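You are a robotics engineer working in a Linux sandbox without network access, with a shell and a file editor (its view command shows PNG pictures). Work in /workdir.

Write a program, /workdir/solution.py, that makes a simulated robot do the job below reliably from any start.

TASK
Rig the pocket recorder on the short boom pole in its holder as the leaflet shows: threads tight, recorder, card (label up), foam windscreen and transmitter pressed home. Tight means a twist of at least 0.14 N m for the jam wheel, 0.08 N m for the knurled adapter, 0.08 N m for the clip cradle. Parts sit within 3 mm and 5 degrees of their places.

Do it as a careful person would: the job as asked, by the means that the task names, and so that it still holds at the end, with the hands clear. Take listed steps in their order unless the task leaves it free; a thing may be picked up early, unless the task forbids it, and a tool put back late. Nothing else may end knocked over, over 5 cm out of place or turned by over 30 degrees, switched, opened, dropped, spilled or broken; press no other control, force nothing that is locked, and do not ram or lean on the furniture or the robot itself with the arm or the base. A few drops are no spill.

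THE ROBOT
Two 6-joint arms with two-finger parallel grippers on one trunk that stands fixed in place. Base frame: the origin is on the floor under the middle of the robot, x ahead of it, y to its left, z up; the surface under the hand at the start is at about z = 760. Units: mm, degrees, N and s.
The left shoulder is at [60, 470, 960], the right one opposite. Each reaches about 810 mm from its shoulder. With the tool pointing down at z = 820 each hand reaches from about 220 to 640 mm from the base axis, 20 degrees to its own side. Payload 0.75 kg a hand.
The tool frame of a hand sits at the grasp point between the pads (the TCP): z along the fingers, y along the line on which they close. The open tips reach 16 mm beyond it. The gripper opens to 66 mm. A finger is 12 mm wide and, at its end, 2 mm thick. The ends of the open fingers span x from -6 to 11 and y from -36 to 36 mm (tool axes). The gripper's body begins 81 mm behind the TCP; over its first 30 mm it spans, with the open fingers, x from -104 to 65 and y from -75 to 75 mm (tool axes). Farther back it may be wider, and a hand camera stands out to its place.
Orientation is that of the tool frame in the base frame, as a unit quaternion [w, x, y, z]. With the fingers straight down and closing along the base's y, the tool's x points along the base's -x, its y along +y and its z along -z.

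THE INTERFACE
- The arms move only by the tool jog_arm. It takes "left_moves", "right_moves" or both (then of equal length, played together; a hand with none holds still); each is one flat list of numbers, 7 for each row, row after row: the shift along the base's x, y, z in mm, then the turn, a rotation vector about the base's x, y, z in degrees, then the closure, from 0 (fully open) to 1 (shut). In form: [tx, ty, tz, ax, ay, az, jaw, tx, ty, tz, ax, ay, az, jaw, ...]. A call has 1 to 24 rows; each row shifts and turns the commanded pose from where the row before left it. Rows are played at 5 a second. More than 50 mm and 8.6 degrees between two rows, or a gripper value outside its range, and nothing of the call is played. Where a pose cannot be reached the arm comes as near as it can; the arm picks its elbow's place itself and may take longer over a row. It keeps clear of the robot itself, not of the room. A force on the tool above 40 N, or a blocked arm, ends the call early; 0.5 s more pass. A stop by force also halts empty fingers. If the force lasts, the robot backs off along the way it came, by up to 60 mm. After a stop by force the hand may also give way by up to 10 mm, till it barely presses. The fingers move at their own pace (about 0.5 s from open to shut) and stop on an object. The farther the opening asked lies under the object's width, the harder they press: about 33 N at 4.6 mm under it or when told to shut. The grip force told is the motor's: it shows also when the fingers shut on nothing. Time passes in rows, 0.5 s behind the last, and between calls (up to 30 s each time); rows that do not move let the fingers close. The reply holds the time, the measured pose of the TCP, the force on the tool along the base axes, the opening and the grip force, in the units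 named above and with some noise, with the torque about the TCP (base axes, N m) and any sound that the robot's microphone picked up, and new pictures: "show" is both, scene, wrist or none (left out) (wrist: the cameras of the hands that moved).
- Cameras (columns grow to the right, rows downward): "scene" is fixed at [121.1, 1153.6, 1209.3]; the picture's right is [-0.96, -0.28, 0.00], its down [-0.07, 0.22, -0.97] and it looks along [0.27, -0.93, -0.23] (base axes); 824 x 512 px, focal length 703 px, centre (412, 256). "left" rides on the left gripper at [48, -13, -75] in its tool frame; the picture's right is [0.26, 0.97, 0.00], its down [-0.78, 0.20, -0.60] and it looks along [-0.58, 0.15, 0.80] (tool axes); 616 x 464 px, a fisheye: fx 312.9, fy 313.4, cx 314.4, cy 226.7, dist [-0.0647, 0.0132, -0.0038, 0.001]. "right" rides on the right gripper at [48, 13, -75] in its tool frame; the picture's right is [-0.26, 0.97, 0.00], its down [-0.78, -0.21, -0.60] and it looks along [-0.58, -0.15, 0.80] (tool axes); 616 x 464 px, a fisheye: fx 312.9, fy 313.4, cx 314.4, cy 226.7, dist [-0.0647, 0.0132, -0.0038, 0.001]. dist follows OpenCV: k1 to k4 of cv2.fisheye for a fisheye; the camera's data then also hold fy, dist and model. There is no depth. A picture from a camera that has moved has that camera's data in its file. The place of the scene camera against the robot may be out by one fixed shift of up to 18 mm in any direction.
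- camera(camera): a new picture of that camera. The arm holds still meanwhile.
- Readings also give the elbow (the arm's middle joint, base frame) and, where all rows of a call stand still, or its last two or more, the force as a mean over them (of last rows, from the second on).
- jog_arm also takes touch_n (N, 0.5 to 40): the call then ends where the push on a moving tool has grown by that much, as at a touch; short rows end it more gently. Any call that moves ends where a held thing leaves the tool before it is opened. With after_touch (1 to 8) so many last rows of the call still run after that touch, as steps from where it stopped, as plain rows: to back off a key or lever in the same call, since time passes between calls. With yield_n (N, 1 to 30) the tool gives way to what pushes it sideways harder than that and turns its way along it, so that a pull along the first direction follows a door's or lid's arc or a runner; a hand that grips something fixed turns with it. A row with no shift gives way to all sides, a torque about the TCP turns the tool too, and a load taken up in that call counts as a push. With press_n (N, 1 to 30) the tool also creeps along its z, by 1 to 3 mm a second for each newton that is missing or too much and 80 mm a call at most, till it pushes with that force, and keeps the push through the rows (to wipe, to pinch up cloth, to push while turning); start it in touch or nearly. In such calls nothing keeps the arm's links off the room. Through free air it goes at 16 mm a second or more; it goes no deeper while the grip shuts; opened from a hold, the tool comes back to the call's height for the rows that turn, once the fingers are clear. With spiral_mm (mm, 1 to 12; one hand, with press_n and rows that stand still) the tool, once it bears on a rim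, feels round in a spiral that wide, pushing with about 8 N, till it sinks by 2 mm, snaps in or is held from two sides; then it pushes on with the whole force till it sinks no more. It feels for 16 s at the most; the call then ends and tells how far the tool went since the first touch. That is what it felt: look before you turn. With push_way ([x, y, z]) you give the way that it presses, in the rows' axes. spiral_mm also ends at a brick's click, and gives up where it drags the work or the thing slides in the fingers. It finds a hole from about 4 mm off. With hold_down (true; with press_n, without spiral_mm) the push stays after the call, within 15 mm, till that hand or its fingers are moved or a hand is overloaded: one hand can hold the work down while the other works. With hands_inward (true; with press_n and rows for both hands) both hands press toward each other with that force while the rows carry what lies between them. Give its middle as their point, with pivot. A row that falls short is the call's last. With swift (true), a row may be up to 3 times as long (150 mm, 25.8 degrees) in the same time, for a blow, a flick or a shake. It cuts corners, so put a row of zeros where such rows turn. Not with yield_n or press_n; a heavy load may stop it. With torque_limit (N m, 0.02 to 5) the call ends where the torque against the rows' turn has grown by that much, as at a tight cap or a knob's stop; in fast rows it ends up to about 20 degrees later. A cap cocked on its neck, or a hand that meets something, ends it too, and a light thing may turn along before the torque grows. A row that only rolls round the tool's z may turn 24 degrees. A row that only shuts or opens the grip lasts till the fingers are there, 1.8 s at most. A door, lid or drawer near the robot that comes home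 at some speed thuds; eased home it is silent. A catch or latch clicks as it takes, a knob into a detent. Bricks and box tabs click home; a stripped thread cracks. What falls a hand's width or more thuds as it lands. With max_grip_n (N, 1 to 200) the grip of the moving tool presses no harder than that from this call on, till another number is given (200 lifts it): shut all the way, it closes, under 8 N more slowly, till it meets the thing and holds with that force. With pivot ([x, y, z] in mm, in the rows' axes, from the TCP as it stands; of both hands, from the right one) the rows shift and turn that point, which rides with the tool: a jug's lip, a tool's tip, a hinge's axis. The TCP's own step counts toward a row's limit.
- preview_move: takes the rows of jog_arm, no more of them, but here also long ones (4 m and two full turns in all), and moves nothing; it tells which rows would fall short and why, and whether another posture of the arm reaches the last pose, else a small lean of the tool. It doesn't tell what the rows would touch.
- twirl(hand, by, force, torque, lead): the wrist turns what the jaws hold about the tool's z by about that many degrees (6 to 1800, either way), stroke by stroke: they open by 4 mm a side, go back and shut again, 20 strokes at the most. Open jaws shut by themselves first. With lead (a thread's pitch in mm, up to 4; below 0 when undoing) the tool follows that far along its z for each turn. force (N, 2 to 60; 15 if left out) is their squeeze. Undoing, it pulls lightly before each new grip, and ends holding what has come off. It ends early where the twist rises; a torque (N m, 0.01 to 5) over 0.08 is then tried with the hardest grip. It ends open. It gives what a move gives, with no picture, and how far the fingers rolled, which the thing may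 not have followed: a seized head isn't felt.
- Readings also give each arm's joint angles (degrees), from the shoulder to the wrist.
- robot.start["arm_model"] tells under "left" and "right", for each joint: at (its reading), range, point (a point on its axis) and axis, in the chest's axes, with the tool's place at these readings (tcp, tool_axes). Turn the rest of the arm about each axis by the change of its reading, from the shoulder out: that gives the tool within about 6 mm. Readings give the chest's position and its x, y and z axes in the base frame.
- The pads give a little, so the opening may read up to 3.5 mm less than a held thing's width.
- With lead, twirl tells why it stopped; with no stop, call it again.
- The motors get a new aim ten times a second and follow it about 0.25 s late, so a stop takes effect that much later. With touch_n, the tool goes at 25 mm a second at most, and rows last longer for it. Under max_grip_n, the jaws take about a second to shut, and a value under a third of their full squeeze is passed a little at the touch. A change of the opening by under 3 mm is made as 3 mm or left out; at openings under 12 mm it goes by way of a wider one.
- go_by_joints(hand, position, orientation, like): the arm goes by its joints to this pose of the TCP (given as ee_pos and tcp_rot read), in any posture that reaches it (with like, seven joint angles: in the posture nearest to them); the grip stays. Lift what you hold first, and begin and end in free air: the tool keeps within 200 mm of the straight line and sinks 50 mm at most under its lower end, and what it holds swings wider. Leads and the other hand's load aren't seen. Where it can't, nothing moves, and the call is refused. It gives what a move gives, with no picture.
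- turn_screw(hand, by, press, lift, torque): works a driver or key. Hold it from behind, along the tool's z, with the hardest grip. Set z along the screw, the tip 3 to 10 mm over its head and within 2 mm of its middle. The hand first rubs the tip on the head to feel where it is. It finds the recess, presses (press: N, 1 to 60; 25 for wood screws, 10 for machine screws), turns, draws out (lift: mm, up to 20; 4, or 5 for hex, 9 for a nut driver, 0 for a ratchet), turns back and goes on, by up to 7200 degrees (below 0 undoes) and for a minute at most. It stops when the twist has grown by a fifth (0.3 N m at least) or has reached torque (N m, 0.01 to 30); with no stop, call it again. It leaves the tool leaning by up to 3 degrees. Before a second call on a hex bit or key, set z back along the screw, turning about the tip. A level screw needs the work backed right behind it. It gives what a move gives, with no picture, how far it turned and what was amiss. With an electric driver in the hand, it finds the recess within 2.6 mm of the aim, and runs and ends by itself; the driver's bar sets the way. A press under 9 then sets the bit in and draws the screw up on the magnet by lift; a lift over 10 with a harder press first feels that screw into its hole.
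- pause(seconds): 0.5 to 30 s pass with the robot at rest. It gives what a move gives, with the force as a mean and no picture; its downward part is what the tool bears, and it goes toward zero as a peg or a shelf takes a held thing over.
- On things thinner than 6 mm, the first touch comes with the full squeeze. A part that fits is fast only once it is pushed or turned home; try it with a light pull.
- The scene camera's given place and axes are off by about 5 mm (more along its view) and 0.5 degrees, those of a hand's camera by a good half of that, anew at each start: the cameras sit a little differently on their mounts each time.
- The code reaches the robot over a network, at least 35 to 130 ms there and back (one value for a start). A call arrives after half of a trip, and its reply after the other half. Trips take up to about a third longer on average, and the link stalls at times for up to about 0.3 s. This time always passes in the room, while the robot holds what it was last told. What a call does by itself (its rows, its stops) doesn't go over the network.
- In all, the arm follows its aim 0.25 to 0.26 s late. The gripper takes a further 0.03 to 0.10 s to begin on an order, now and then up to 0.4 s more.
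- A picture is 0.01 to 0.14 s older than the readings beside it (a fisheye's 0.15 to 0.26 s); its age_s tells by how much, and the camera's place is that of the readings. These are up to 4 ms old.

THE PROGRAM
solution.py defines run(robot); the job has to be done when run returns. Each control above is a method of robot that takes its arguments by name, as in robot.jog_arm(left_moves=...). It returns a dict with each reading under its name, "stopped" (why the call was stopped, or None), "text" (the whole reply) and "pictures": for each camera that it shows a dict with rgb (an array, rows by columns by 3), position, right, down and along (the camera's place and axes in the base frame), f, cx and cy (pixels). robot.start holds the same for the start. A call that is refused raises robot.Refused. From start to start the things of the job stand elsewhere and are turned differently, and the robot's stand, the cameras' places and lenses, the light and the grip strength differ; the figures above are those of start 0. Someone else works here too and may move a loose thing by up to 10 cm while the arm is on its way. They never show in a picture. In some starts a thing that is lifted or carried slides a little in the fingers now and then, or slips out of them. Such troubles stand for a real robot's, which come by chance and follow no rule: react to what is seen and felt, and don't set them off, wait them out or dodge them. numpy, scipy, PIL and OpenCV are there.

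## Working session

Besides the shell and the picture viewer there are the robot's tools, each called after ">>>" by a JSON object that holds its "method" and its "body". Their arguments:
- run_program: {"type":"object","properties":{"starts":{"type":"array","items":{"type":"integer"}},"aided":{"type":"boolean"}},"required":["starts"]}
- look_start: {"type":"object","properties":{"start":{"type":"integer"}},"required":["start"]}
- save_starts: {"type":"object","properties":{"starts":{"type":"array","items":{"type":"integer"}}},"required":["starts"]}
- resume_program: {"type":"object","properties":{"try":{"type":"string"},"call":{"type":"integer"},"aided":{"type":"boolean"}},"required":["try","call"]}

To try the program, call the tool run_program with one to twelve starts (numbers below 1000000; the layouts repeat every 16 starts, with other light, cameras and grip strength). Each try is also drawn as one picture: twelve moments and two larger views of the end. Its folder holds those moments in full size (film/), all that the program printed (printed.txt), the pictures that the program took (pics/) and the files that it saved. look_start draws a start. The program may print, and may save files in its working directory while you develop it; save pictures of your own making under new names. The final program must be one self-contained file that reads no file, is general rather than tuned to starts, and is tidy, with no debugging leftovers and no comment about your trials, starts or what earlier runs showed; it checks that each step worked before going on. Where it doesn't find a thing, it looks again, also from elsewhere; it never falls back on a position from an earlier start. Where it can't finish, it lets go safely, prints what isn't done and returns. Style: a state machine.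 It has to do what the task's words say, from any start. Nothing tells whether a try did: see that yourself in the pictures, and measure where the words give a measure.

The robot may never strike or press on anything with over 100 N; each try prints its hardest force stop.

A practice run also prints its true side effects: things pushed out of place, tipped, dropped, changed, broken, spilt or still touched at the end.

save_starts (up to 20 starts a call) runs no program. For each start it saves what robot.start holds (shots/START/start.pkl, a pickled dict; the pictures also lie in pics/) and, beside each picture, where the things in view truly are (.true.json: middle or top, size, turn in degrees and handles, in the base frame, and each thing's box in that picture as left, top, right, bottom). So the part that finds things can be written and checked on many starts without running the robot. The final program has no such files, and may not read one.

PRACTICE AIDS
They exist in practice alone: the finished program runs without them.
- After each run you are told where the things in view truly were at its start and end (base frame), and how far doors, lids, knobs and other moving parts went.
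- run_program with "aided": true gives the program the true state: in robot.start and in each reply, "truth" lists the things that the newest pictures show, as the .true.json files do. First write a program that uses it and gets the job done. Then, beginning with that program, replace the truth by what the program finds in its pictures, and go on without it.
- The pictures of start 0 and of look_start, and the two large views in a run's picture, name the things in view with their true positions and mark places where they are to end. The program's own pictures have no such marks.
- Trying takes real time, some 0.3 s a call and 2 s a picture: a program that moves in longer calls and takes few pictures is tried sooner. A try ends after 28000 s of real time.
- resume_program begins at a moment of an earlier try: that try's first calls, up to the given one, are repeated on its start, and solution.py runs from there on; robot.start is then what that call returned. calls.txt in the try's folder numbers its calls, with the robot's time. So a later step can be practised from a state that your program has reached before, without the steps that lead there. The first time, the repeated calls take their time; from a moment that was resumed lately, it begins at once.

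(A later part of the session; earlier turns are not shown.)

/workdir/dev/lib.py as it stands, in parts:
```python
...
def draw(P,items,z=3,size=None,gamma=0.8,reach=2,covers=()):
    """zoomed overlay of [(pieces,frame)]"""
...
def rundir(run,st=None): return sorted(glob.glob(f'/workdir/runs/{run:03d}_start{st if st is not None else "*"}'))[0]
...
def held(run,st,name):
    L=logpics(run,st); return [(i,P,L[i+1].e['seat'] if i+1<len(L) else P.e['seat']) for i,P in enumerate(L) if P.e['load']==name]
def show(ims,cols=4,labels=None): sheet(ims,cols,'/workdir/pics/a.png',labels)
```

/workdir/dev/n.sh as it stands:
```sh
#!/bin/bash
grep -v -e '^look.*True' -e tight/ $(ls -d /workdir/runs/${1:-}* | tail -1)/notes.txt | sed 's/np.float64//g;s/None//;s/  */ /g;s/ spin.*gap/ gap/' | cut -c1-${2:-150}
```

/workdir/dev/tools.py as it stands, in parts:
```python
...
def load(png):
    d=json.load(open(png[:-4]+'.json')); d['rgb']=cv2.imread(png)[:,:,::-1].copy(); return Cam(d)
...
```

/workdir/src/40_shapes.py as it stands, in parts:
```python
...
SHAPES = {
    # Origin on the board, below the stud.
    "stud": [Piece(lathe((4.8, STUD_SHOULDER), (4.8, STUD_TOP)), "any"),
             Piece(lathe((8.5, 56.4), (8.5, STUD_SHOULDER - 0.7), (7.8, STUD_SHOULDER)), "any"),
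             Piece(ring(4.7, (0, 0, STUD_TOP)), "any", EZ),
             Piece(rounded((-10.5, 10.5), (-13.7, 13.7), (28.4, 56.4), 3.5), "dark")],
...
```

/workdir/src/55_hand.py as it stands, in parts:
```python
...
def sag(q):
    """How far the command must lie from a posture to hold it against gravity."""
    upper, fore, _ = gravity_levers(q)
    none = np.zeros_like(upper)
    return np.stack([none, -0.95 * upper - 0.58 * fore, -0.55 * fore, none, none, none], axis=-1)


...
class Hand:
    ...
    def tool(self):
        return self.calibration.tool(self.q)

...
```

```bash
cd /workdir/dev; for s in 3 8 13; do ./n.sh 036_start$s 130 | sed -n '/tighten the cradle/,/set in the recorder/p' | grep -v '^look' | (head -3; tail -13); done; ./n.sh 036_start0 130 | grep -e 'TRUE clip' -e '^recorder'
```

```text
CHECKPOINT 478 tighten the cradle t=781
height cradle [ 75.5 0.2 116.9] 118.5 0.65
crank right lean 15 left 1418.516814358539
CHECKPOINT 566 tighten the cradle t=872
height cradle [ 78.8 0.1 118. ] 120.2 0.55
crank left lean 25 left 1420.1797469374512
CHECKPOINT 465 tighten the cradle t=757
height cradle [ 76.4 1.1 117.5] 120.1 0.58
crank right lean 0 left 1420.0957278328822
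 TRUE clip cradle [539.0, -99.0, 907.0] 119.0 0
 TRUE clip cradle [538.0, -98.0, 902.0] 166.0 0
recorder [-0.1 1.1 0.8 0.1 0. 0.1] 166.3 0.61
 TRUE clip cradle [538.0, -98.0, 902.0] 167.0 0
recorder [ 0.1 0.6 0.7 -0. 0.3 0.9] 167.2 0.67
 TRUE clip cradle [539.0, -98.0, 902.0] 167.0 0
 TRUE clip cradle [539.0, -98.0, 902.0] 167.0 0
recorder [ 0.1 -0.2 0.9 -0.2 0.3 -0.1] 167.1 0.6
 TRUE clip cradle [539.0, -98.0, 902.0] 167.0 0
recorder [ 0.8 2.1 0.6 -0.1 0.1 -0.8] 166.2 0.66
 TRUE clip cradle [537.0, -100.0, 902.0] 166.0 0
recorder [ 1.3 1.6 1. -0.2 -0. 0.2] 166.4 0.63
recorder [ 0.7 2.3 0.1 -0.3 0.1 0.3] 166.7 0.71
 TRUE clip cradle [537.0, -101.0, 902.0] 167.0 0
recorder [ 0.8 3.1 0.8 -0.1 0.1 -0.1] 166.6 0.66
recorder [ 1.5 3.2 1. -0.1 0.3 0.8] 167.4 0.6
 TRUE clip cradle [536.0, -102.0, 902.0] 167.0 0
recorder [ 1.6 2.8 0.8 -0. -0.3 -0. ] 167.4 0.65
recorder [ 0.6 3. 0.1 -0.3 0.3 1.2] 168.6 0.66
 TRUE clip cradle [536.0, -102.0, 902.0] 169.0 0
recorder [ 1.5 3.2 0.5 -0.1 0.2 -0. ] 168.6 0.66
recorder [ 1.4 4.4 0.8 -0.2 0.3 0.6] 169.2 0.63
 TRUE clip cradle [536.0, -103.0, 902.0] 169.0 0
recorder [ 1.1 3.6 -0.1 0.5 0.2 -0.3] 168.9 0.53
recorder [ 2.3 4.2 1.1 -0.2 -2.3 -0. ] 168.9 0.51
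```

```bash
cd /workdir/dev; for s in 3 8 13; do ./n.sh 036_start$s 130 | sed -n '/tighten the cradle/,/set in the recorder/p' | grep -v '^look' | tail -13; done
```

```text
crank right lean 15 left 1418.516814358539
crank 493 1419 17.6 2.0 5.0 -1.8 [-7.7 -4.9 -1.5]
crank 568 260 17.9 2.0 -2.3 4.2 [9.1 6.7 0.6]
crank 586 9 0.7 2.0 2.7 -0.6 [-21.5 -19.7 5.7]
crank 587 8 -0.3 4.5 2.5 -0.6 [-6.3 -4.7 6.2]
crank 588 9 0.2 7.0 2.4 -0.7 [-11.1 -9.3 1.2]
crank 589 9 0.4 9.5 2.4 -0.7 [-16.8 -12.7 0.9]
crank 590 8 0.6 12.0 2.6 -0.6 [-18.7 -13. 0.6]
crank 591 8 0.6 14.5 2.4 -0.4 [-19.9 -13. 1.8]
height cradle [ 75.5 1.1 112.8] 179.3 0.6
 TRUE knurled adapter [488.0, -150.0, 878.0] 110.0 0
 TRUE clip cradle [488.0, -147.0, 902.0] 179.0 0
CHECKPOINT 601 set in the recorder t=942
crank 676 0 0.3 2.0 -2.7 -1.1 [-19.5 9.7 5.9]
crank 677 0 0.2 4.5 -2.6 -1.1 [-18.5 7.8 5.1]
crank 678 -1 0.9 7.0 -1.9 -1.4 [-20.5 9.2 8.6]
crank 679 -1 2.0 9.5 -0.2 -2.6 [-21.3 7.4 6.1]
crank 680 -3 0.9 9.5 0.8 -3.1 [-19. 5. 6.7]
crank 681 -4 2.8 12.0 2.3 -4.0 [-16.5 1. 10.6]
crank 682 -7 -0.2 12.0 2.1 -3.8 [-14.3 -1.7 9.7]
crank 683 -7 1.6 14.5 2.7 -4.6 [-13.8 -6. 9.2]
crank 684 -8 -0.5 14.5 2.3 -4.3 [-11.4 -7.9 8.6]
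height cradle [ 79.1 -0.7 112.2] -179.9 0.51
 TRUE knurled adapter [492.0, 98.0, 878.0] -8.0 0
 TRUE clip cradle [492.0, 101.0, 902.0] 180.0 0
CHECKPOINT 694 set in the recorder t=1026
crank right lean 0 left 1420.0957278328822
crank 477 1420 18.2 2.0 4.8 -0.3 [-6.8 -5.5 -1.9]
crank 505 990 19.2 2.0 -2.3 2.8 [6.8 6.4 0.8]
crank 572 5 1.3 2.0 2.4 -0.1 [-21.3 -20.1 5.9]
crank 573 4 0.1 4.5 2.2 0.1 [-8.6 -9. 6.1]
crank 574 3 0.0 7.0 2.3 0.1 [-15. -13.8 1.6]
crank 575 3 0.3 9.5 2.4 0.1 [-17.6 -13.7 1.4]
crank 576 3 0.2 12.0 2.5 -0.0 [-18.5 -14.5 0.4]
crank 577 3 0.7 14.5 2.9 -0.0 [-20.3 -13.2 1.4]
height cradle [ 76.2 1.4 112.5] 179.5 0.51
 TRUE knurled adapter [439.0, -149.0, 878.0] -175.0 0
 TRUE clip cradle [439.0, -147.0, 902.0] 180.0 0
CHECKPOINT 587 set in the recorder t=913
```

```bash
cd /workdir; ls start0/pics shots/0 shots/0/pics; python - <<'EOF'
import json,glob
for f in glob.glob('/workdir/shots/0/pics/*scene*.true.json')+glob.glob('/workdir/start0/pics/*scene*.json'):
    d=json.load(open(f)); print(f); print(str(d)[:1800])
EOF
```

```text
shots/0:
pics
start.pkl

shots/0/pics:
000_left.json
000_left.png
000_left.true.json
000_right.json
000_right.png
000_right.true.json
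000_scene.json
000_scene.png
000_scene.true.json

start0/pics:
000_left.json
000_left.png
000_right.json
000_right.png
000_scene.json
000_scene.png
/workdir/shots/0/pics/000_scene.true.json
{'time_s': 0.0, 'things': [{'name': 'jam wheel', 'centre': [437.0, -171.0, 776.0], 'size': [46.0, 46.0, 10.0], 'yaw': -14.0, 'tilt': 0, 'foot_top_z': [771.0, 780.0], 'box': [443, 296, 466, 305]}, {'name': 'knurled adapter', 'centre': [365.0, 81.0, 780.0], 'size': [18.0, 18.0, 24.0], 'yaw': -100.0, 'tilt': 90, 'foot_top_z': [771.0, 789.0], 'box': [455, 338, 469, 352]}, {'name': 'clip cradle', 'centre': [408.0, 174.0, 790.0], 'size': [59.0, 95.0, 39.0], 'yaw': -81.0, 'tilt': 0, 'foot_top_z': [771.0, 810.0], 'box': [391, 339, 454, 371]}, {'name': 'pocket recorder', 'centre': [422.0, -29.0, 786.0], 'size': [52.0, 110.0, 30.0], 'yaw': -19.0, 'tilt': 0, 'foot_top_z': [771.0, 801.0], 'box': [417, 302, 471, 337]}, {'name': 'recorder card', 'centre': [388.0, -380.0, 789.0], 'size': [24.0, 2.0, 32.0], 'yaw': -90.0, 'tilt': 0, 'foot_top_z': [773.0, 805.0], 'box': [495, 263, 498, 275]}, {'name': 'foam windscreen', 'centre': [538.0, -400.0, 792.0], 'size': [58.0, 42.0, 46.0], 'yaw': -90.0, 'tilt': 90, 'foot_top_z': [771.0, 813.0], 'box': [424, 253, 447, 274]}, {'name': 'plug-in transmitter', 'centre': [375.0, -260.0, 779.0], 'size': [20.0, 16.0, 54.0], 'yaw': -90.0, 'tilt': 90, 'foot_top_z': [771.0, 787.0], 'box': [480, 285, 506, 295]}, {'name': 'short boom pole', 'centre': [538.0, 58.0, 821.0], 'size': [110.0, 425.0, 101.0], 'yaw': -180.0, 'tilt': 0, 'foot_top_z': [771.0, 872.0], 'box': [305, 260, 430, 372]}, {'name': 'work board', 'centre': [463.0, -100.0, 773.0], 'size': [800.0, 290.0, 27.0], 'yaw': -90.0, 'tilt': 0, 'foot_top_z': [760.0, 787.0], 'box': [270, 260, 533, 418]}, {'name': 'fur windscreen',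 'centre': [670.0, -180.0, 812.0], 'size': [107.0, 114.0, 100.0], 'yaw': 12.0, 'tilt': 88, 'foot_top_z': [755.0, 869.0], 'box': [316, 242, 379, 304]}, {'name': 'card flap', 'centre'
/workdir/start0/pics/000_scene.json
{'position': [121.1, 1153.6, 1209.3], 'right': [-0.9601, -0.2798, 0.0], 'down': [-0.0653, 0.2241, -0.9724], 'along': [0.2721, -0.9335, -0.2334], 'f': 703.4, 'cx': 412.0, 'cy': 256.0, 'age_s': 0.096}
```

View /workdir/runs/036_start0/film.png

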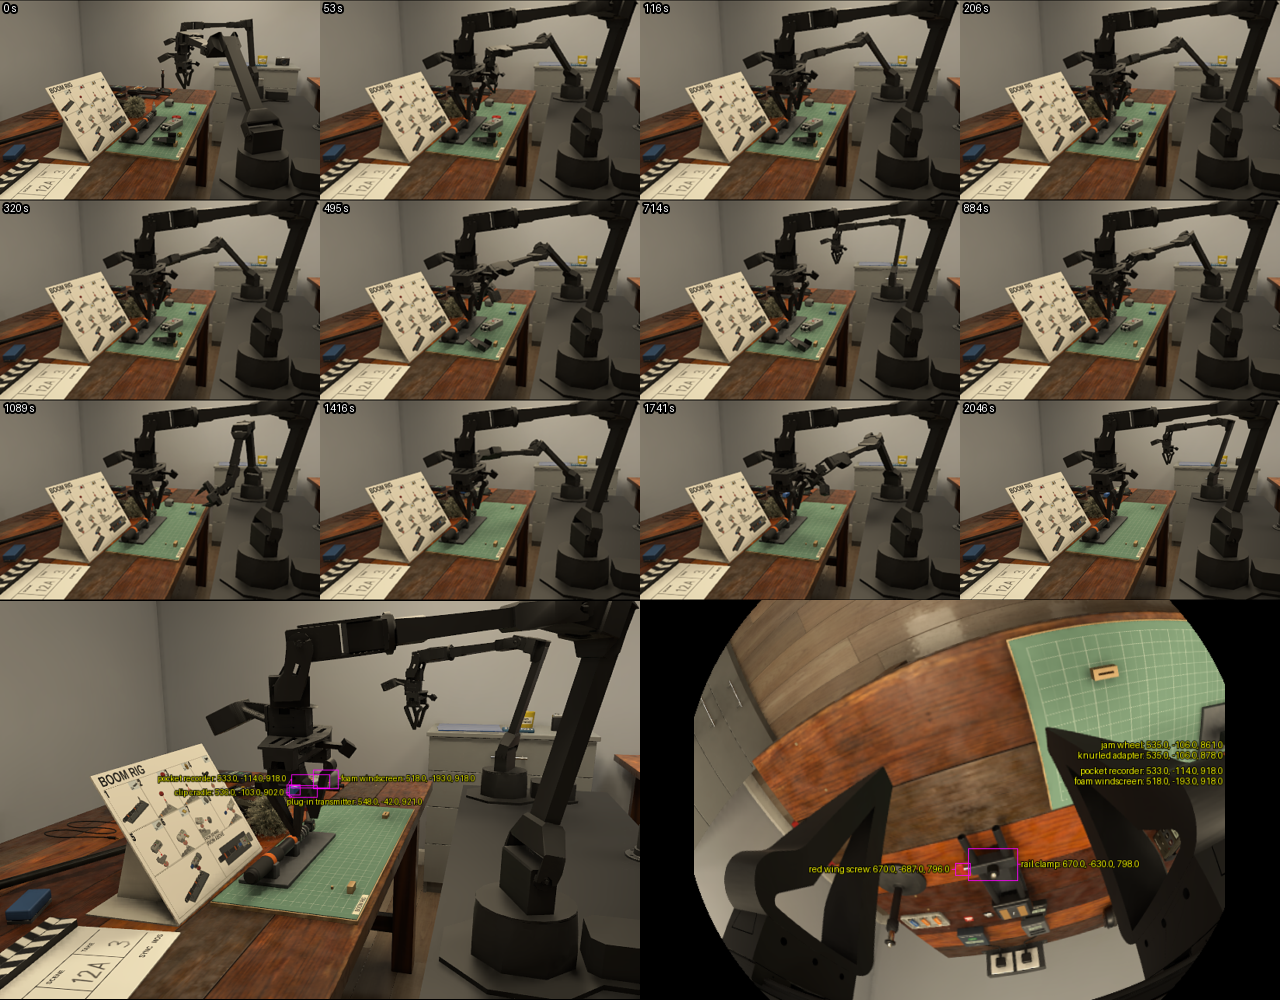

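```bash
cd /workdir/dev; for s in 035_start0 036_start3 036_start8 036_start10 036_start13; do echo $s; ./n.sh $s 110 | sed -n '/start the cradle/,/tighten the cradle/p' | grep -e '^stud' -e ^over -e ^plunged -e ^turned -e ^pulled -e TRUE | tail -7; done; ls /workdir/pics | head -40
```

```text
035_start0
stud [74.8 0.1 0.4] 0.52
over c 508 part [ 72.6 -0.6 119.8] tilt 0.1 yaw 179.8 F [-1.9 -2.2 -1.2] gap 57.7
plunged c 511 part [ 74.8 0.2 117.8] tilt 0.7 yaw -179.8 F [-1.9 0. 1.3] gap 57.7
plunged c 514 part [ 74.6 0. 117.6] tilt 0.9 yaw 180.0 F [ 2.2 1.6 -1.4] gap 57.7
turned c 515 part [ 75.9 0.5 117.4] tilt 1.0 yaw 120.6 F [-2.5 -2.5 -0.4] gap 57.7
pulled c 518 part [ 75.3 0.3 117.9] tilt 0.2 yaw 120.3 F [10.8 9.9 -7.1] gap 57.7
 TRUE clip cradle [540.0, -99.0, 907.0] 121.0 0
036_start3
over c 461 part [ 75.3 -0.1 124.5] tilt 0.4 yaw -179.8 F [-3. -0.4 -2.3] gap 57.8
plunged c 464 part [ 77.2 1.1 119.3] tilt 0.4 yaw -179.9 F [-4.7 -2.5 1.2] gap 57.8
plunged c 467 part [ 75.1 -0.9 118. ] tilt 2.6 yaw 179.1 F [-1.9 -1.3 2.9] gap 57.8
plunged c 470 part [ 75.1 -0.9 118.2] tilt 2.5 yaw 179.7 F [-3.7 -3. 2.4] gap 57.8
turned c 471 part [ 74. -0.2 116.7] tilt 0.2 yaw 119.5 F [5.7 4.7 0.9] gap 57.8
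pulled c 474 part [ 74.3 -0.3 117.4] tilt 0.5 yaw 119.1 F [ 5.4 3.4 -13.1] gap 57.8
 TRUE clip cradle [490.0, -149.0, 907.0] 119.0 0
036_start8
over c 549 part [ 77.6 -0.8 122.9] tilt 0.2 yaw -180.0 F [-3.5 4.8 -0.5] gap 57.6
plunged c 552 part [ 77. -0.5 118.9] tilt 0.8 yaw 179.9 F [-12.6 10.2 0.9] gap 57.6
plunged c 555 part [ 77.1 -0.6 118.8] tilt 0.7 yaw -179.8 F [-2.9 2.4 3.5] gap 57.6
plunged c 558 part [ 77.2 -0.6 118.9] tilt 0.7 yaw 179.9 F [-10.5 9.7 1.2] gap 57.6
turned c 559 part [ 78.6 -1.1 118.2] tilt 0.4 yaw 120.2 F [ 8. -6.8 9.1] gap 57.6
pulled c 562 part [ 77.5 -1. 119.2] tilt 0.5 yaw 120.7 F [ 4.3 -4.1 -7.8] gap 57.6
 TRUE clip cradle [493.0, 100.0, 907.0] 121.0 0
036_start10
stud [75. 0. 0.] 0.61
over c 429 part [ 75.6 0.1 123.3] tilt 0.6 yaw -179.8 F [ 2.1 3.2 -0.5] gap 57.7
plunged c 432 part [ 76.5 1.2 118.9] tilt 0.5 yaw 179.5 F [-2.9 -3.1 1.8] gap 57.7
plunged c 435 part [ 74.9 -1.1 116.9] tilt 0.9 yaw 179.2 F [-1. -1.4 1.9] gap 57.7
turned c 436 part [ 74. -1.2 116.6] tilt 0.4 yaw 119.8 F [6.3 5.8 0.2] gap 57.7
pulled c 439 part [ 75.2 0.2 118.6] tilt 0.4 yaw 119.8 F [ 1.9 1.1 -12.6] gap 57.7
 TRUE clip cradle [440.0, -149.0, 907.0] 120.0 0
036_start13
over c 448 part [ 74.5 1.4 123.2] tilt 1.0 yaw 179.8 F [-5.6 -4.5 -0.5] gap 57.6
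plunged c 451 part [ 75.3 1.1 118.6] tilt 0.8 yaw 179.4 F [-5.6 -3.1 4.3] gap 57.9
plunged c 454 part [ 75.1 1.2 118.4] tilt 0.7 yaw 179.6 F [-4.8 -2.3 4.9] gap 57.9
plunged c 457 part [ 75.4 1.3 118.5] tilt 0.8 yaw 179.8 F [-5.5 -2.9 3.4] gap 57.9
turned c 458 part [ 76.2 1.3 117.8] tilt 0.4 yaw 120.0 F [6.5 3.6 2.2] gap 57.9
pulled c 461 part [ 75.9 0.8 118.7] tilt 1.5 yaw 119.7 F [ 2.9 2.5 -9.6] gap 57.9
 TRUE clip cradle [440.0, -149.0, 907.0] 120.0 0
a.png
```

```bash
cd /workdir/dev; python - <<'EOF'
from lib import *
for run,st,a,b in ((36,0,601,608),(35,0,765,771),(36,3,583,588),(36,13,569,574)):
    R=pickle.load(open(rundir(run,st)+'/reads.pkl','rb'))
    print(run,st)
    for r in R:
        if a<=r['call']<=b: print(r['call'],r['force'],r['moment'],(r['aim']-r['q']-sag(r['q'])))
EOF
ls /workdir/runs | head -50 | tr '\n' ' '
```

```text
36 0
601 [-4.4 -5.3 -0.3] [0.03 0.   0.07] [ 0.48  0.68 -0.57 -0.56  0.24  1.05]
602 [-5.6 -6.3 -0.4] [ 0.04 -0.02  0.05] [ 0.34  0.83 -0.88 -0.67  0.41  1.01]
603 [-6.9 -5.3  0.4] [ 0.01 -0.01  0.01] [-0.07  0.66 -0.52 -0.03 -0.07  0.1 ]
604 [-9.1 -6.7 -0.8] [ 0.04 -0.07 -0.02] [-0.58  0.92 -0.92 -0.51  0.23  0.49]
605 [-12.1  -7.4  -0.8] [ 0.06 -0.05  0.03] [-1.31  0.82 -0.8  -0.06 -0.13 -0.22]
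606 [-17.2  -9.9   1. ] [ 0.1  -0.1  -0.06] [-1.97  0.94 -1.1  -0.51 -0.41 -0.2 ]
607 [-19.7 -12.    1.7] [ 0.12 -0.1  -0.05] [-2.38  1.17 -1.53 -0.55 -0.54 -0.26]
608 [-4.4  4.8  0.8] [-0.04  0.13  0.04] [-2.89  0.17 -0.37 -1.1  -0.02  0.38]
35 0
765 [-6.8 -6.  -0.2] [ 0.01  0.01 -0.01] [-0.34  0.62 -0.66  0.08 -0.   -0.53]
766 [-8.1 -6.3 -0.5] [ 0.07 -0.01 -0.04] [-0.72  0.64 -0.56 -0.12 -0.32 -0.52]
767 [-9.  -5.5 -0.7] [ 0.09 -0.04 -0.03] [-1.26  0.59 -0.58  0.11 -0.08 -0.56]
768 [-13.9  -6.4   0.1] [ 0.06 -0.08 -0.03] [-1.9   0.73 -0.83 -0.32 -0.24 -0.78]
769 [-15.6  -8.8  -0.1] [ 0.08 -0.11 -0.01] [-2.42  0.98 -1.31 -0.2  -0.08 -1.  ]
770 [-7.6  2.2 -0.9] [ 0.09 -0.07  0.05] [-3.31  0.21 -0.27 -0.84  0.2   0.03]
771 [-12.    1.7  -1.1] [ 0.03 -0.08 -0.01] [-4.45  0.22 -0.23 -1.13 -0.21 -0.27]
36 3
583 [-6.6 -5.9 -0.2] [ 0.06 -0.06  0.09] [ 0.45  0.8  -0.61 -0.4  -0.11  0.43]
584 [-8.  -6.6 -0.4] [ 0.12 -0.07  0.04] [ 0.48  0.95 -0.87 -0.52 -0.09  0.48]
585 [-12.8 -12.9   2.8] [ 0.13 -0.07 -0.05] [ 0.34  1.42 -1.56 -0.2  -0.45  0.06]
586 [-21.5 -19.7   5.7] [ 0.11 -0.15 -0.15] [ 0.35  1.68 -1.85  0.24 -1.34 -0.46]
587 [-6.3 -4.7  6.2] [-0.17  0.23 -0.02] [ 0.13  0.7  -0.57 -0.07 -1.04 -0.23]
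588 [-11.1  -9.3   1.2] [ 0.    0.12 -0.06] [-0.18  0.77 -0.93 -0.16 -0.94 -0.45]
36 13
569 [-5.1 -6.7  0.8] [ 0.02 -0.01  0.09] [ 0.48  0.8  -0.85  0.13  0.22  0.5 ]
570 [-6.5 -8.   0.3] [ 0.06 -0.03  0.07] [ 0.38  0.83 -0.92  0.32  0.22  0.24]
571 [ -9.3 -11.4   2. ] [ 0.12 -0.06  0.06] [ 0.38  0.93 -1.17  0.27  0.09  0.35]
572 [-21.3 -20.1   5.9] [ 0.18 -0.2   0.04] [ 0.17  0.86 -1.    0.27 -2.37  0.05]
573 [-8.6 -9.   6.1] [ 0.09 -0.09  0.  ] [-0.1   0.51 -0.6   0.12 -1.06 -0.06]
574 [-15.  -13.8   1.6] [ 0.15 -0.1  -0.01] [-0.57  0.63 -1.03 -0.01 -1.03 -0.02]
002_start0 003_start10 004_start10 005_start10 006_start10 006_start26 006_start3 006_start8 007_start0 007_start8 008_start10 009_start10 010_start10 011_start10 012_start10 013_start10 014_start10 015_start10 016_start10 017_start10 018_start10 019_start10 020_start10 021_start10 022_start10 023_start10 024_start10 025_start10 026_start10 027_start10 028_start10 029_start10 030_start10 031_start10 032_start13 033_start10 033_start13 034_start10 035_start0 035_start10 035_start3 035_start8 036_start0 036_start10 036_start13 036_start3 036_start8 
```

```bash
cd /workdir/dev; for s in 3 13; do echo == $s; ./n.sh 036_start$s 120 | sed -n '/set in the transmitter/,$p' | grep -v -e '^look' -e '^front' | head -60; done
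```

```text
== 3
CHECKPOINT 802 set in the transmitter t=1235
find transmitter 35.0 (array([ -61.7, -160.6, 8.2]), -90, 90, 0.68)
plan transmitter right grip [ 0. -0.9 0.5] [0. 0.5 0.9] direct 
refit transmitter [ 0.3 -0.2 0. 0.1 -0.2 -0.1] 0.73 1.0
take transmitter [ 1.2 0.6 0.2 0.2 -0.3 0. ] [0.6 0.6 2.3]
inspect transmitter [-0.2 -0.2 0.4 -0.5 0.4 0.3] 0.79 0.65 18.8 TRUTH [-0.5 -1.1 -0.2] tilt 89/90
inspect transmitter [ 0. 0.1 -0.3 -0. -0.1 0.1] 0.69 0.66 18.8 TRUTH [0.6 0.3 0.5] tilt 89/91
sight [ 0. 0.4 0.2 -0. 0. 0. ] 0.67 1.0
inspect transmitter [-0.2 0.9 -0. 1.6 0.4 0.4] 0.78 0.65 18.8 TRUTH [ 0.8 -0.1 0.7] tilt 91/91
sight [ 0. -0.1 -0.1 0. 0. 0. ] 0.62 1.0
inspect transmitter [-0.2 0.6 0. 0.8 0.3 -0.3] 0.73 0.65 18.8 TRUTH [0.1 0.3 1.1] tilt 91/90
sight [-0.1 0.1 0. 0. -0. -0. ] 0.71 1.0
near 834 [ 0.8 -0.8 17.4 0.7 1.2 2.5] F [-0.1 -0.8 -1.5] 18.8
enter 0 0 835 [ 0.6 1.5 13.4 -0.1 -0. -0.1] F [8.2 5. 0.2] 18.8
enter 0 0 836 [ 0.2 1.4 13.1 0.2 -0. -0.5] F [8.7 5.8 0.6] 18.8
enter 0.9 0 837 [ 0. 1.7 12.9 0.3 -0. -0.5] F [6.7 6.1 0.4] 18.8
enter 3 0 838 [-0.4 2.1 11. 0.8 -0.2 -0.7] F [7.3 7.7 0.5] 18.8
enter 3 0 839 [-0.1 2.2 7. -0.3 -0.2 0. ] F [ 9.4 9.1 -1.1] 18.8
inspect transmitter [-0.1 0.3 -0.2 -1.3 -0.4 -0. ] 0.6 0.65 18.8 TRUTH [0.4 0.3 1.7] tilt 88/88
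 TRUE plug-in transmitter [490.0, -84.0, 923.0] 179.0 88
CHECKPOINT 842 press the transmitter home t=1287
press 1.5 843 [-0.1 2.6 6. -0.8 -0.2 -0.5] F [-2. 0.6 -2.1] 18.8
press 2.9 844 [-0.4 2.4 5.7 -0.7 -0.2 -0.5] F [-0.8 4.3 -1.1] 18.8
press 4.3 845 [-0.2 2.6 5.1 -0.7 -0.2 -0.3] F [ 0.6 7.5 -0.3] 18.8
press 5.7 846 [-0.3 2.4 5. -0.8 -0.1 -0.3] F [3. 9.1 4.1] 18.8
press 7.1 847 [-0.4 2.4 4.7 -0.9 -0.3 -0.2] F [3.1 9.6 2.2] 18.8
press 8.5 848 [-0.5 2.3 4.6 -0.9 -0.3 -0.2] F [ 6.7 13.2 4.6] 18.8
press 9.9 849 [-0.4 2.3 3.7 -1. -0.3 0. ] F [ 4.2 13.5 1.9] 18.8
 call 850 jog_arm ['heard: snap']
press 9.9 850 [-0.1 2.6 0.6 -0.8 -0.4 0.1] F [ 9.1 17.2 -0.2] 18.8
recorder [-0.6 -0.1 0.1 -0.2 0.3 0.1] 179.5 0.69
fit transmitter [-0. 1.2 1.9 0.5 -0.7 0.4] 0.79
 TRUE clip cradle [488.0, -148.0, 902.0] 180.0 0
 TRUE plug-in transmitter [489.0, -89.0, 922.0] 179.0 90
CHECKPOINT 866 leave the cradle tight t=1320
== 13
CHECKPOINT 849 set in the transmitter t=1301
find transmitter 35.0 (array([ -61.7, -160.5, 8.1]), -90, 90, 0.79)
plan transmitter right grip [ 0. -1. 0.2] [ 0. -0.2 -1. ] direct 
refit transmitter [-0.5 -0.4 0.2 0.5 0.6 0.1] 0.8 1.0
take transmitter [-1.3 0.4 0.8 0.3 0.2 0.1] [1.7 0.1 1.1]
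inspect transmitter [ 0.2 -0.5 0.1 -0.9 -0.2 0. ] 0.67 0.71 18.9 TRUTH [-1.4 -0.7 -0.1] tilt 89/91
inspect transmitter [ 0.4 -4.1 -0.7 -3.5 -0. -0.2] 0.58 0.73 18.9 TRUTH [-0.9 -0.2 1.8] tilt 86/85
sight [ 0. 0. 0. 0. -0. 0.] 0.0 0.0
inspect transmitter [ 0. -0.1 -0. -0.1 0. 0.1] 0.58 0.72 18.9 TRUTH [-0.8 -0.1 2.3] tilt 89/89
sight [ 0. 0. 0. 0. 0. -0.] 0.0 0.0
inspect transmitter [ 0. 0. 0.1 0.2 -0.1 0.2] 0.61 0.72 18.9 TRUTH [-1. 0.1 2.7] tilt 90/90
sight [ 0. 0. 0. 0. -0. 0.] 0.0 0.0
near 881 [ 0.2 -0.5 18.3 1.5 0.1 -0.1] F [-2.1 -2.9 -0.6] 18.9
enter 0 0 882 [ 0. -6.1 14.2 0.6 0.1 0.6] F [7.5 8.6 0.9] 18.9
enter 0 0 883 [ 1.1 -2.6 13.7 0.9 -0.1 0.5] F [-4.2 -3. -4.3] 18.9
enter 0.9 0 884 [ 0.3 -2.3 13.6 0.9 -0. 0.4] F [-4.2 -1.3 -3.5] 18.9
enter 3 0 885 [ 0.2 -0. 13.6 1. -0. 0.4] F [-6.3 -2.7 -3.8] 18.9
enter 3 1 886 [-0.7 -2.4 13.5 0.9 -0.1 0.2] F [-0.7 2.4 -2.1] 18.9
enter 3 2 887 [ 2.1 -4.7 13.5 0.8 -0.2 1. ] F [ 6. 11.4 2.3] 18.9
enter 4.2 1 888 [ 0.1 0. 13.3 0.9 -0.1 0.7] F [3.3 8.9 2.4] 18.9
enter 4.2 0 889 [ 0. -0.4 13.2 0.8 -0. 0.7] F [5. 9.3 1.7] 18.9
inspect transmitter [ 0. -0.1 0. -0. -0. -0. ] 0.63 0.72 18.9 TRUTH [-0.2 -0.1 2.1] tilt 90/90
sight [ 0. 0. 0. 0. 0. -0.] 0.0 0.0
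inspect transmitter [-0. -0. 0.1 0.1 0. 0. ] 0.64 0.72 18.9 TRUTH [-1. -0.1 2.6] tilt 90/90
sight [ 0. 0. 0. 0. 0. -0.] 0.0 0.0
near 904 [ 0.5 0.1 19.9 1.3 0.1 0.5] F [-1.2 -0.8 -1.4] 18.9
enter 0 0 905 [ 1.2 -5.9 14.9 0.8 0.2 0.3] F [7.7 8.8 0.1] 18.9
enter 0 0 906 [ 1.5 -7. 13.8 0.6 0.3 0.3] F [ 6.9 7.1 -0.7] 18.9
enter 0 0 907 [-0.4 -1.2 13.7 0.9 0.2 -0.4] F [-4.7 -4.2 -2.4] 18.9
enter 0.9 0 908 [-0.5 -1.1 13.7 1. 0.2 -0.5] F [4.2 6. 1.7] 18.9
enter 3 0 909 [-0.5 -1.2 13.5 1.1 0.2 -0.6] F [-2. 2.7 -3.2] 18.9
enter 3 1 910 [ 1. -1.4 13.2 1.5 0. -0.4] F [ 0.7 3.5 -0.6] 18.9
enter 3 2 911 [ 1.5 -0.5 13.5 1.7 0.2 -0.6] F [3.4 8.4 2. ] 18.9
enter 4.2 1 912 [-0.4 -1.5 13.2 1.8 0.1 -1.3] F [ 1.7 6.4 -0.1] 18.9
enter 4.2 0 913 [-0.1 -1.1 13.1 2.1 0. -1.4] F [-4.6 0. -5.1] 18.9
inspect transmitter [-0.1 0.4 -0.1 0.4 -0.1 0.3] 0.61 0.72 18.9 TRUTH [-0.8 0.5 2.7] tilt 91/90
sight [ 0. 0. 0. 0. 0. -0.] 0.0 0.0
inspect transmitter [ 0. 0.2 -0.1 0.2 -0. 0.3] 0.63 0.72 18.9 TRUTH [-0.4 0.3 2. ] tilt 92/91
sight [ 0. 0. 0. 0. -0. -0.] 0.0 0.0
near 928 [ 2.5 -2.4 17.9 3. -0. 1.5] F [-2.6 -2.5 -1.8] 18.9
enter 0 0 929 [ 2.4 -0.7 14.2 0.2 0.1 0.3] F [6.8 8.1 0. ] 18.9
enter 0 0 930 [ 3. 0.2 13.2 0.5 0.2 0.4] F [-2.6 -1.2 -2.6] 18.9
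enter 0 0 931 [ 3. 1.7 13.2 0.9 0.1 0. ] F [-4.3 -5.2 -2.8] 18.9
enter 0.9 0 932 [ 3. 1.1 13.3 0.9 0.2 -0.1] F [-0.9 2.3 -0.7] 18.9
enter 3 0 933 [ 2.7 -0.6 13.1 0.9 0.2 -0.2] F [2. 6. 0.2] 18.9
enter 3 1 934 [ 2. 2.4 12.8 1.2 0.2 -0.4] F [-2.3 1.4 -1.5] 18.9
enter 3 2 935 [ 1.1 3.6 10.9 1.2 -0.3 -0.6] F [6.9 9. 5.8] 18.9
enter 3 2 936 [ 0.9 4.1 8.9 -0.3 0.2 -0.1] F [ 7.4 10.7 2. ] 18.9
inspect transmitter [ 0. -0.6 0.2 -0.6 0.1 -0.3] 0.59 0.72 18.9 TRUTH [-0.7 -0.1 2. ] tilt 89/88
 TRUE plug-in transmitter [439.0, -80.0, 923.0] -180.0 88
CHECKPOINT 939 press the transmitter home t=1432
press 1.5 940 [ 1. 3.7 9. -0.2 0.1 0. ] F [-7.2 -3.6 -2.4] 18.9
press 2.9 941 [ 1. 3.3 8.8 -0.7 0.2 -0.5] F [ 5.3 11.6 4.7] 18.9
press 4.3 942 [0.9 3.5 5.8 0. 0.2 0.1] F [-7.8 -2.8 -1.6] 18.9
press 4.3 943 [ 1. 3.6 5.3 -0.3 0.1 0.1] F [ 6.8 11.2 2. ] 18.9
press 5.7 944 [ 0.9 3.7 4.3 -0.4 0.4 0. ] F [ 3.3 10.1 -0.3] 18.9
press 5.7 945 [ 0.9 3.6 4.1 -0.4 0.3 -0.1] F [ 5.4 12.9 4.1] 18.9
press 7.1 946 [ 0.8 3.4 3.9 -0.5 0.3 -0.1] F [ 1. 10.4 2.9] 18.9
press 8.5 947 [ 0.9 3.4 3.4 -0.8 0.1 -0.2] F [ 7.1 17.9 7.6] 18.9
 call 948 jog_arm ['heard: snap']
```

```bash
cd /workdir/dev; for s in 0; do echo == $s; ./n.sh 036_start$s 120 | sed -n '/set in the transmitter/,$p' | grep -v -e '^look' -e '^front' | head -120; done
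```

```text
== 0
CHECKPOINT 849 set in the transmitter t=1289
find transmitter 35.0 (array([ -61.6, -160.5, 8.4]), -90, 90, 0.85)
plan transmitter right grip [ 0. -1. -0.] [ 0. -0. 1.] relay (array([ -20.5, -344.5, 8.1]), -32, 90)
refit transmitter [-0.1 -0.5 -0.2 0.5 0. -0. ] 0.91 1.0
take transmitter [ 0.7 -0.4 -0.9 0.3 -0.4 -0.2] [0.5 0.2 2.2]
inspect transmitter [ 0.1 -0.4 0.4 0.9 0. 0.2] 0.92 0.65 18.8 TRUTH [ 0. -1. -0.3] tilt 91/91
inspect transmitter [-0.1 0.4 0.2 -0.1 0.1 0.1] 0.82 0.65 18.8 TRUTH [ 0.3 -1.5 -0.1] tilt 90/89
find transmitter 35.0 (array([ -22.4, -345.6, 8.2]), -33, 89, 0.81)
plan transmitter right grip [ 0. -0.7 0.7] [ 0. -0.7 -0.7] direct 
refit transmitter [ 0.2 -0.2 -0.2 0. -0.5 -0.6] 0.71 1.0
take transmitter [-1.2 -0.9 -0.4 -0.1 0. 0.3] [-2.8 -0.7 -0.5]
inspect transmitter [-0.2 0. 0.5 -0.2 -0.1 -0.1] 0.66 0.71 18.9 TRUTH [-0.4 -1.7 -0. ] tilt 88/90
inspect transmitter [ 0.2 0.5 5.9 3.5 -0.7 0.1] 0.51 0.7 18.8 TRUTH [1.3 4.8 1.5] tilt 93/88
TROUBLE 892 set in the transmitter the transmitter has slid in the fingers
inspect transmitter [ 0.3 -6.1 -2.5 -5.1 -1.3 -0.6] 0.67 0.74 18.8 TRUTH [ 2.3 0.1 -0.2] tilt 84/85
 TRUE plug-in transmitter [434.0, -69.0, 779.0] 108.0 90
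CHECKPOINT 905 set in the transmitter t=1383
find transmitter 35.0 (array([-55.2, 22.8, 8.4]), 108, 90, 0.83)
plan transmitter right grip [ 0. -0.7 0.7] [ 0. -0.7 -0.7] direct 
refit transmitter [-0.3 -0.6 0.5 -0.1 -0.1 -0.5] 0.72 1.0
take transmitter [-0.1 0.9 -0.4 0.2 -0.4 0.2] [ 1. -0.1 -0.6]
inspect transmitter [-0. -0.1 -0.3 -0.6 -0.1 0.3] 0.57 0.71 18.8 TRUTH [0.1 0.1 0.5] tilt 89/90
inspect transmitter [ 0.3 5.8 -0.5 7.3 0.2 0.3] 0.5 0.66 18.8 TRUTH [0.2 0.2 3.4] tilt 97/91
sight [ 0. 0. 0. 0. 0. -0.] 0.0 0.0
inspect transmitter [0. 0.7 0.2 0.7 0. 0.1] 0.24 0.65 18.8 TRUTH [-0.1 0.1 3.2] tilt 90/83
sight [ 0. 0. 0. -0. -0. -0.] 0.0 0.0
inspect transmitter [ 0. -0.2 -0. -0.2 -0. 0. ] 0.22 0.67 18.8 TRUTH [0. 0.2 2.4] tilt 91/85
sight [ 0. 0. 0. 0. -0. -0.] 0.0 0.0
near 940 [-0.3 -0.1 20.3 2.9 -0.3 -0.6] F [4.9 4.3 2.1] 18.8
enter 0 0 941 [-0.3 2.7 17.3 -0. -0. -0.2] F [7.3 7.3 2.3] 18.8
enter 0 0 942 [-0.4 2.5 13.7 0. -0.1 0. ] F [8.2 7.5 2.2] 18.8
enter 0 0 943 [-0.3 2. 12.9 0.6 0.2 -0.3] F [3.5 6.4 0.4] 18.8
enter 0 0 944 [-0. 2. 12.9 0.9 -0. -0.3] F [1.9 5.6 0.1] 18.8
enter 0.9 0 945 [ 0.6 1.9 12.9 1.6 0. -0.4] F [3.6 7.4 0.6] 18.8
enter 3 0 946 [ 0.7 2. 12.9 2. -0.3 -0.4] F [4.4 8.8 0. ] 18.8
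enter 3 1 947 [-0.6 3.2 12.8 2.5 -0.6 -0.8] F [6.5 9.8 1.7] 18.8
enter 3 2 948 [-0.7 4.4 11. 3.4 -0.6 -1. ] F [0.1 3.8 2.6] 18.8
enter 3 2 949 [-0.6 4.6 9.5 -0.4 -0.3 -0.3] F [ 8.1 10.6 2.3] 18.8
inspect transmitter [-0.1 -0. -0.1 0.2 -0.1 0. ] 0.21 0.66 18.8 TRUTH [0.5 0.1 2.4] tilt 89/84
inspect transmitter [ 0.1 -0.3 -0. -0.1 0. -0. ] 0.22 0.67 18.8 TRUTH [-0.1 0.5 2.5] tilt 89/84
sight [ 0. 0. 0. -0. 0. 0.] 0.0 0.0
inspect transmitter [0. 0. 0. 0.2 0. 0. ] 0.22 0.66 18.8 TRUTH [-0.6 0.3 2.6] tilt 90/85
sight [ 0. 0. 0. 0. -0. -0.] 0.0 0.0
near 966 [-0.5 0.6 15.4 1.8 0.7 0.5] F [9.5 5.2 4.1] 18.8
enter 0 0 967 [ 2.2 2.7 14.2 0. 0.5 0. ] F [10.4 6.5 3.8] 18.8
enter 0 0 968 [ 2.1 1.9 13.6 1. 0.1 -0.4] F [5.3 2.8 5.7] 18.8
enter 0.9 0 969 [ 2.3 0.9 13.1 1.8 -0. -0.7] F [-0.4 -0.2 3.1] 18.8
enter 3 0 970 [ 1.6 0.6 12.6 2. -0.6 -0.5] F [4.2 3. 5.2] 18.8
enter 3 1 971 [ 1.5 0.4 12.7 2.2 -0.8 -0.8] F [4.9 4.3 4.4] 18.8
enter 3 2 972 [ 1.8 0.5 12.6 2.4 -1.1 -1.1] F [6.2 4. 2.9] 18.8
enter 4.2 1 973 [ 1.6 0.3 12.5 2.7 -1.4 -1.3] F [3.1 5.1 2.8] 18.8
enter 4.2 0 974 [ 1.5 -0.1 12.5 2.8 -1.6 -1.2] F [2.9 4.9 3.8] 18.8
inspect transmitter [ 0. -0.2 -0. 0. 0. -0. ] 0.22 0.67 18.8 TRUTH [-0.2 -0.1 3.1] tilt 89/84
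sight [ 0. 0. 0. -0. -0. -0.] 0.0 0.0
inspect transmitter [ 0. -0.3 -0. -0.1 -0. -0. ] 0.24 0.67 18.8 TRUTH [-0. 0.8 3. ] tilt 91/86
sight [ 0. 0. 0. -0. -0. 0.] 0.0 0.0
near 989 [-0.9 0. 20.2 2.5 -0.6 -0.5] F [3. 6.5 5.2] 18.8
enter 0 0 990 [-2.3 3. 16.3 -0.3 -0.4 -0.3] F [6.8 9.5 6. ] 18.8
enter 0 0 991 [-2.9 2.8 13.2 -0.2 -0.4 -0.3] F [5.8 9.3 5.7] 18.8
enter 0 0 992 [-2.5 2.3 12.3 0.6 -0.2 -0.6] F [1.5 9.1 2.7] 18.8
enter 0 0 993 [-2.4 2.4 12.3 1.1 -0. -0.9] F [1. 8.8 0.8] 18.8
enter 0.9 0 994 [-2.6 2.3 12.2 1.6 -0. -1. ] F [ 3.8 10.1 1.8] 18.8
enter 3 0 995 [-2.5 2.2 12.1 2.2 -0.2 -0.9] F [-1.6 9.8 -0.2] 18.8
enter 3 1 996 [-2.2 0. 11.8 3.1 -0.8 -0.7] F [ 4. 12. 0.7] 18.8
enter 3 2 997 [-3. -0.3 11.8 3. -1. -0.4] F [0.8 8.9 2.7] 18.8
enter 4.2 1 998 [-2.5 2.6 11.4 -0.2 -0.3 -0.2] F [ 9.3 16.6 4.1] 18.8
enter 4.2 0 999 [-2.6 3. 10.9 -0.5 -0.4 -0.5] F [14.4 18.9 4.2] 18.8
inspect transmitter [-0. -0.1 -0. 0.1 -0. -0.1] 0.2 0.66 18.8 TRUTH [0.3 0.4 2.9] tilt 90/84
sight [ 0. 0. 0. -0. 0. -0.] 0.0 0.0
inspect transmitter [-0. -0. 0. 0.1 -0. -0.1] 0.22 0.66 18.8 TRUTH [-0.2 0.3 2.4] tilt 88/82
sight [ 0. 0. 0. 0. -0. -0.] 0.0 0.0
near 1014 [ 7.4 1.8 21.7 0.8 1.3 1.7] F [ 5.4 -1.9 5.7] 18.8
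enter 0 0 1015 [ 6.5 3. 21.6 -0.3 0.4 0.1] F [10.4 4.3 3.7] 18.8
enter 0 0 1016 [ 6.6 2.6 21.9 0. 0.6 0.2] F [-2.9 -5.7 6.6] 18.8
enter 0 0 1017 [ 6.6 2.6 21.9 0. 0.6 0.1] F [8.1 1.2 4.5] 18.8
enter 0 1 1018 [ 6.6 2.8 21.9 -0.1 0.6 -0. ] F [5.2 0.5 7.5] 18.8
enter 0 2 1019 [ 6.3 3.1 21.6 -0.3 0.2 -0.1] F [9.5 3.5 7.8] 18.8
enter 0 1 1020 [ 7. 3.2 22.1 -0.2 0.8 -0.4] F [-3.8 -5.4 5.9] 18.8
enter 0 0 1021 [ 7. 3.1 22.2 -0.2 0.8 -0.4] F [-3.6 -6.1 6.3] 18.8
TROUBLE 1023 set in the transmitter the transmitter did not go into its place
inspect transmitter [-0.1 -6. 1.5 -6.6 -1.3 -1.1] 0.67 0.72 18.8 TRUTH [ 1.5 1.7 -0.1] tilt 83/85
 TRUE plug-in transmitter [428.0, 24.0, 779.0] 102.0 90
CHECKPOINT 1036 set in the transmitter t=1567
find transmitter 35.0 (array([-61.4, 119.9, 8.4]), 103, 90, 0.81)
plan transmitter right grip [ 0. -0.7 0.7] [ 0. -0.7 -0.7] direct 
refit transmitter [ 0.4 -0.5 0.1 -0.8 -0.7 -0.7] 0.71 1.0
take transmitter [-0.2 1.2 -0.3 -0.1 0.1 0.3] [-3.3 -6.5 2.4]
inspect transmitter [-0. -0.7 1.1 -0.6 -1.3 -1. ] 0.63 0.72 18.8 TRUTH [ 2. 1.4 -0.4] tilt 89/91
inspect transmitter [ 0.1 0.3 -0.2 1.3 0.3 0.2] 0.57 0.73 18.8 TRUTH [ 0.9 2.2 -0.1] tilt 90/91
sight [ 0. 0. 0. -0. 0. -0.] 0.0 0.0
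inspect transmitter [ 0.1 -0.2 0. -0.3 0.2 0.1] 0.2 0.73 18.8 TRUTH [ 0.3 2.1 -0.4] tilt 89/90
sight [ 0. 0. 0. -0. -0. 0.] 0.0 0.0
inspect transmitter [0.1 0. 0.2 0.1 0.2 0.1] 0.27 0.73 18.8 TRUTH [0.5 2.6 0. ] tilt 92/93
sight [ 0. 0. 0. -0. 0. -0.] 0.0 0.0
near 1069 [-0.3 2.2 21.1 2.9 0.1 0.1] F [-1.5 0. -2.5] 18.8
enter 0 0 1070 [-1.9 3.6 18.2 -0.3 -0.4 -0.5] F [10.2 5.6 -0.7] 18.8
enter 0 0 1071 [-0.6 3.9 15.3 -0.3 -0.3 -0.5] F [10.4 6.7 -0.4] 18.8
enter 0 0 1072 [ 0.6 0.8 13.2 -0.2 0.1 0.1] F [-7.7 -3.9 -0.6] 18.8
enter 0 0 1073 [-0.4 0.7 13. 0.2 -0.2 -0.3] F [-2.6 -0.9 -3.8] 18.8
enter 0.9 0 1074 [-0.2 1. 12.7 0.6 -0. -0.5] F [-3. 1.3 -5.5] 18.8
enter 3 0 1075 [-0.4 0.9 12.8 0.7 -0.2 -0.6] F [ 6.4 5.9 -2.6] 18.8
enter 3 1 1076 [-0.1 1.1 12.6 1. -0.3 -0.6] F [-1.1 3.9 -4.9] 18.8
enter 3 2 1077 [ 0.1 0.6 11.6 1.5 -0.4 -0.7] F [-6.5 -0.4 -6.6] 18.8
enter 3 2 1078 [ 0.1 0.3 10.8 -0.2 -0.1 0.1] F [ 6.7 7.2 -3.8] 18.8
enter 3 2 1079 [ 0.2 0.1 9.1 -0.1 -0.1 0.1] F [ 7.6 8.6 -3.5] 18.8
inspect transmitter [ 0.1 0. 0. -0.1 0.1 0.2] 0.2 0.72 18.8 TRUTH [0.4 2.1 0.1] tilt 89/89
 TRUE plug-in transmitter [553.0, -35.0, 923.0] 168.0 89
CHECKPOINT 1082 press the transmitter home t=1637
press 1.5 1083 [ 0.2 0.3 8.9 -0.2 -0.1 0.1] F [11.4 8.5 -3.6] 18.8
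press 2.9 1084 [ 0.1 0.3 8.8 -0.4 0.1 -0.1] F [12.4 10.6 -1.9] 18.8
press 4.3 1085 [-0.1 0.2 6.3 -0.2 0.1 -0.1] F [ 7.7 10.4 -2.5] 18.8
press 4.3 1086 [ 0.1 0.3 5.9 -0.1 0. 0.1] F [10. 11. -2.4] 18.8
press 5.7 1087 [ 0.1 0.2 4.7 -0.3 0. 0.1] F [ 8.8 13.4 -4.9] 18.8
press 5.7 1088 [ 0.2 0.2 4.3 -0.4 -0.1 -0.1] F [12.1 14.5 -3.7] 18.8
press 7.1 1089 [ 0.3 0.3 3.8 -0.5 -0.2 0. ] F [12.5 15.6 -4.5] 18.8
press 8.5 1090 [ 0.5 0.5 3.4 -0.4 -0. -0.1] F [11.6 17.9 -5. ] 18.8
press 9.9 1091 [ 0.4 0.5 3.2 -0.4 0. -0.1] F [ 8.6 16.4 -6.1] 18.8
press 11.3 1092 [ 0.6 0.6 2.8 -0.4 0. 0.1] F [11. 19.6 -5.8] 18.8
press 12.7 1093 [ 0.4 0.5 2.6 -0.5 0. 0.1] F [ 9.8 20.1 -3.9] 18.8
recorder [ 0.8 2.1 0.6 -0.1 0.1 -0.8] 166.2 0.66
```

```bash
cd /workdir/dev; cat > t24.py <<'EOF'
from lib import *
ims=[];lab=[]
for run,st,ks in ((36,3,(0,1,3,4)),(36,13,(0,1,3,8)),(36,0,(2,3,5,6)),(36,0,(7,8,-4,-2)),(36,8,(0,1,-3,-2))):
    H=held(run,st,'transmitter')
    print(run,st,len(H))
    for k in ks:
        i,P,seat=H[k]
        ims.append(draw(P,[(SHAPES['transmitter'],P.tool@seat)],size=290)); lab.append('%d %d c%d'%(run,st,P.e['call']))
show(ims,4,lab)
EOF
python t24.py
```

```text
36 3 5
36 13 9
36 0 22
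36 0 22
36 8 5
```

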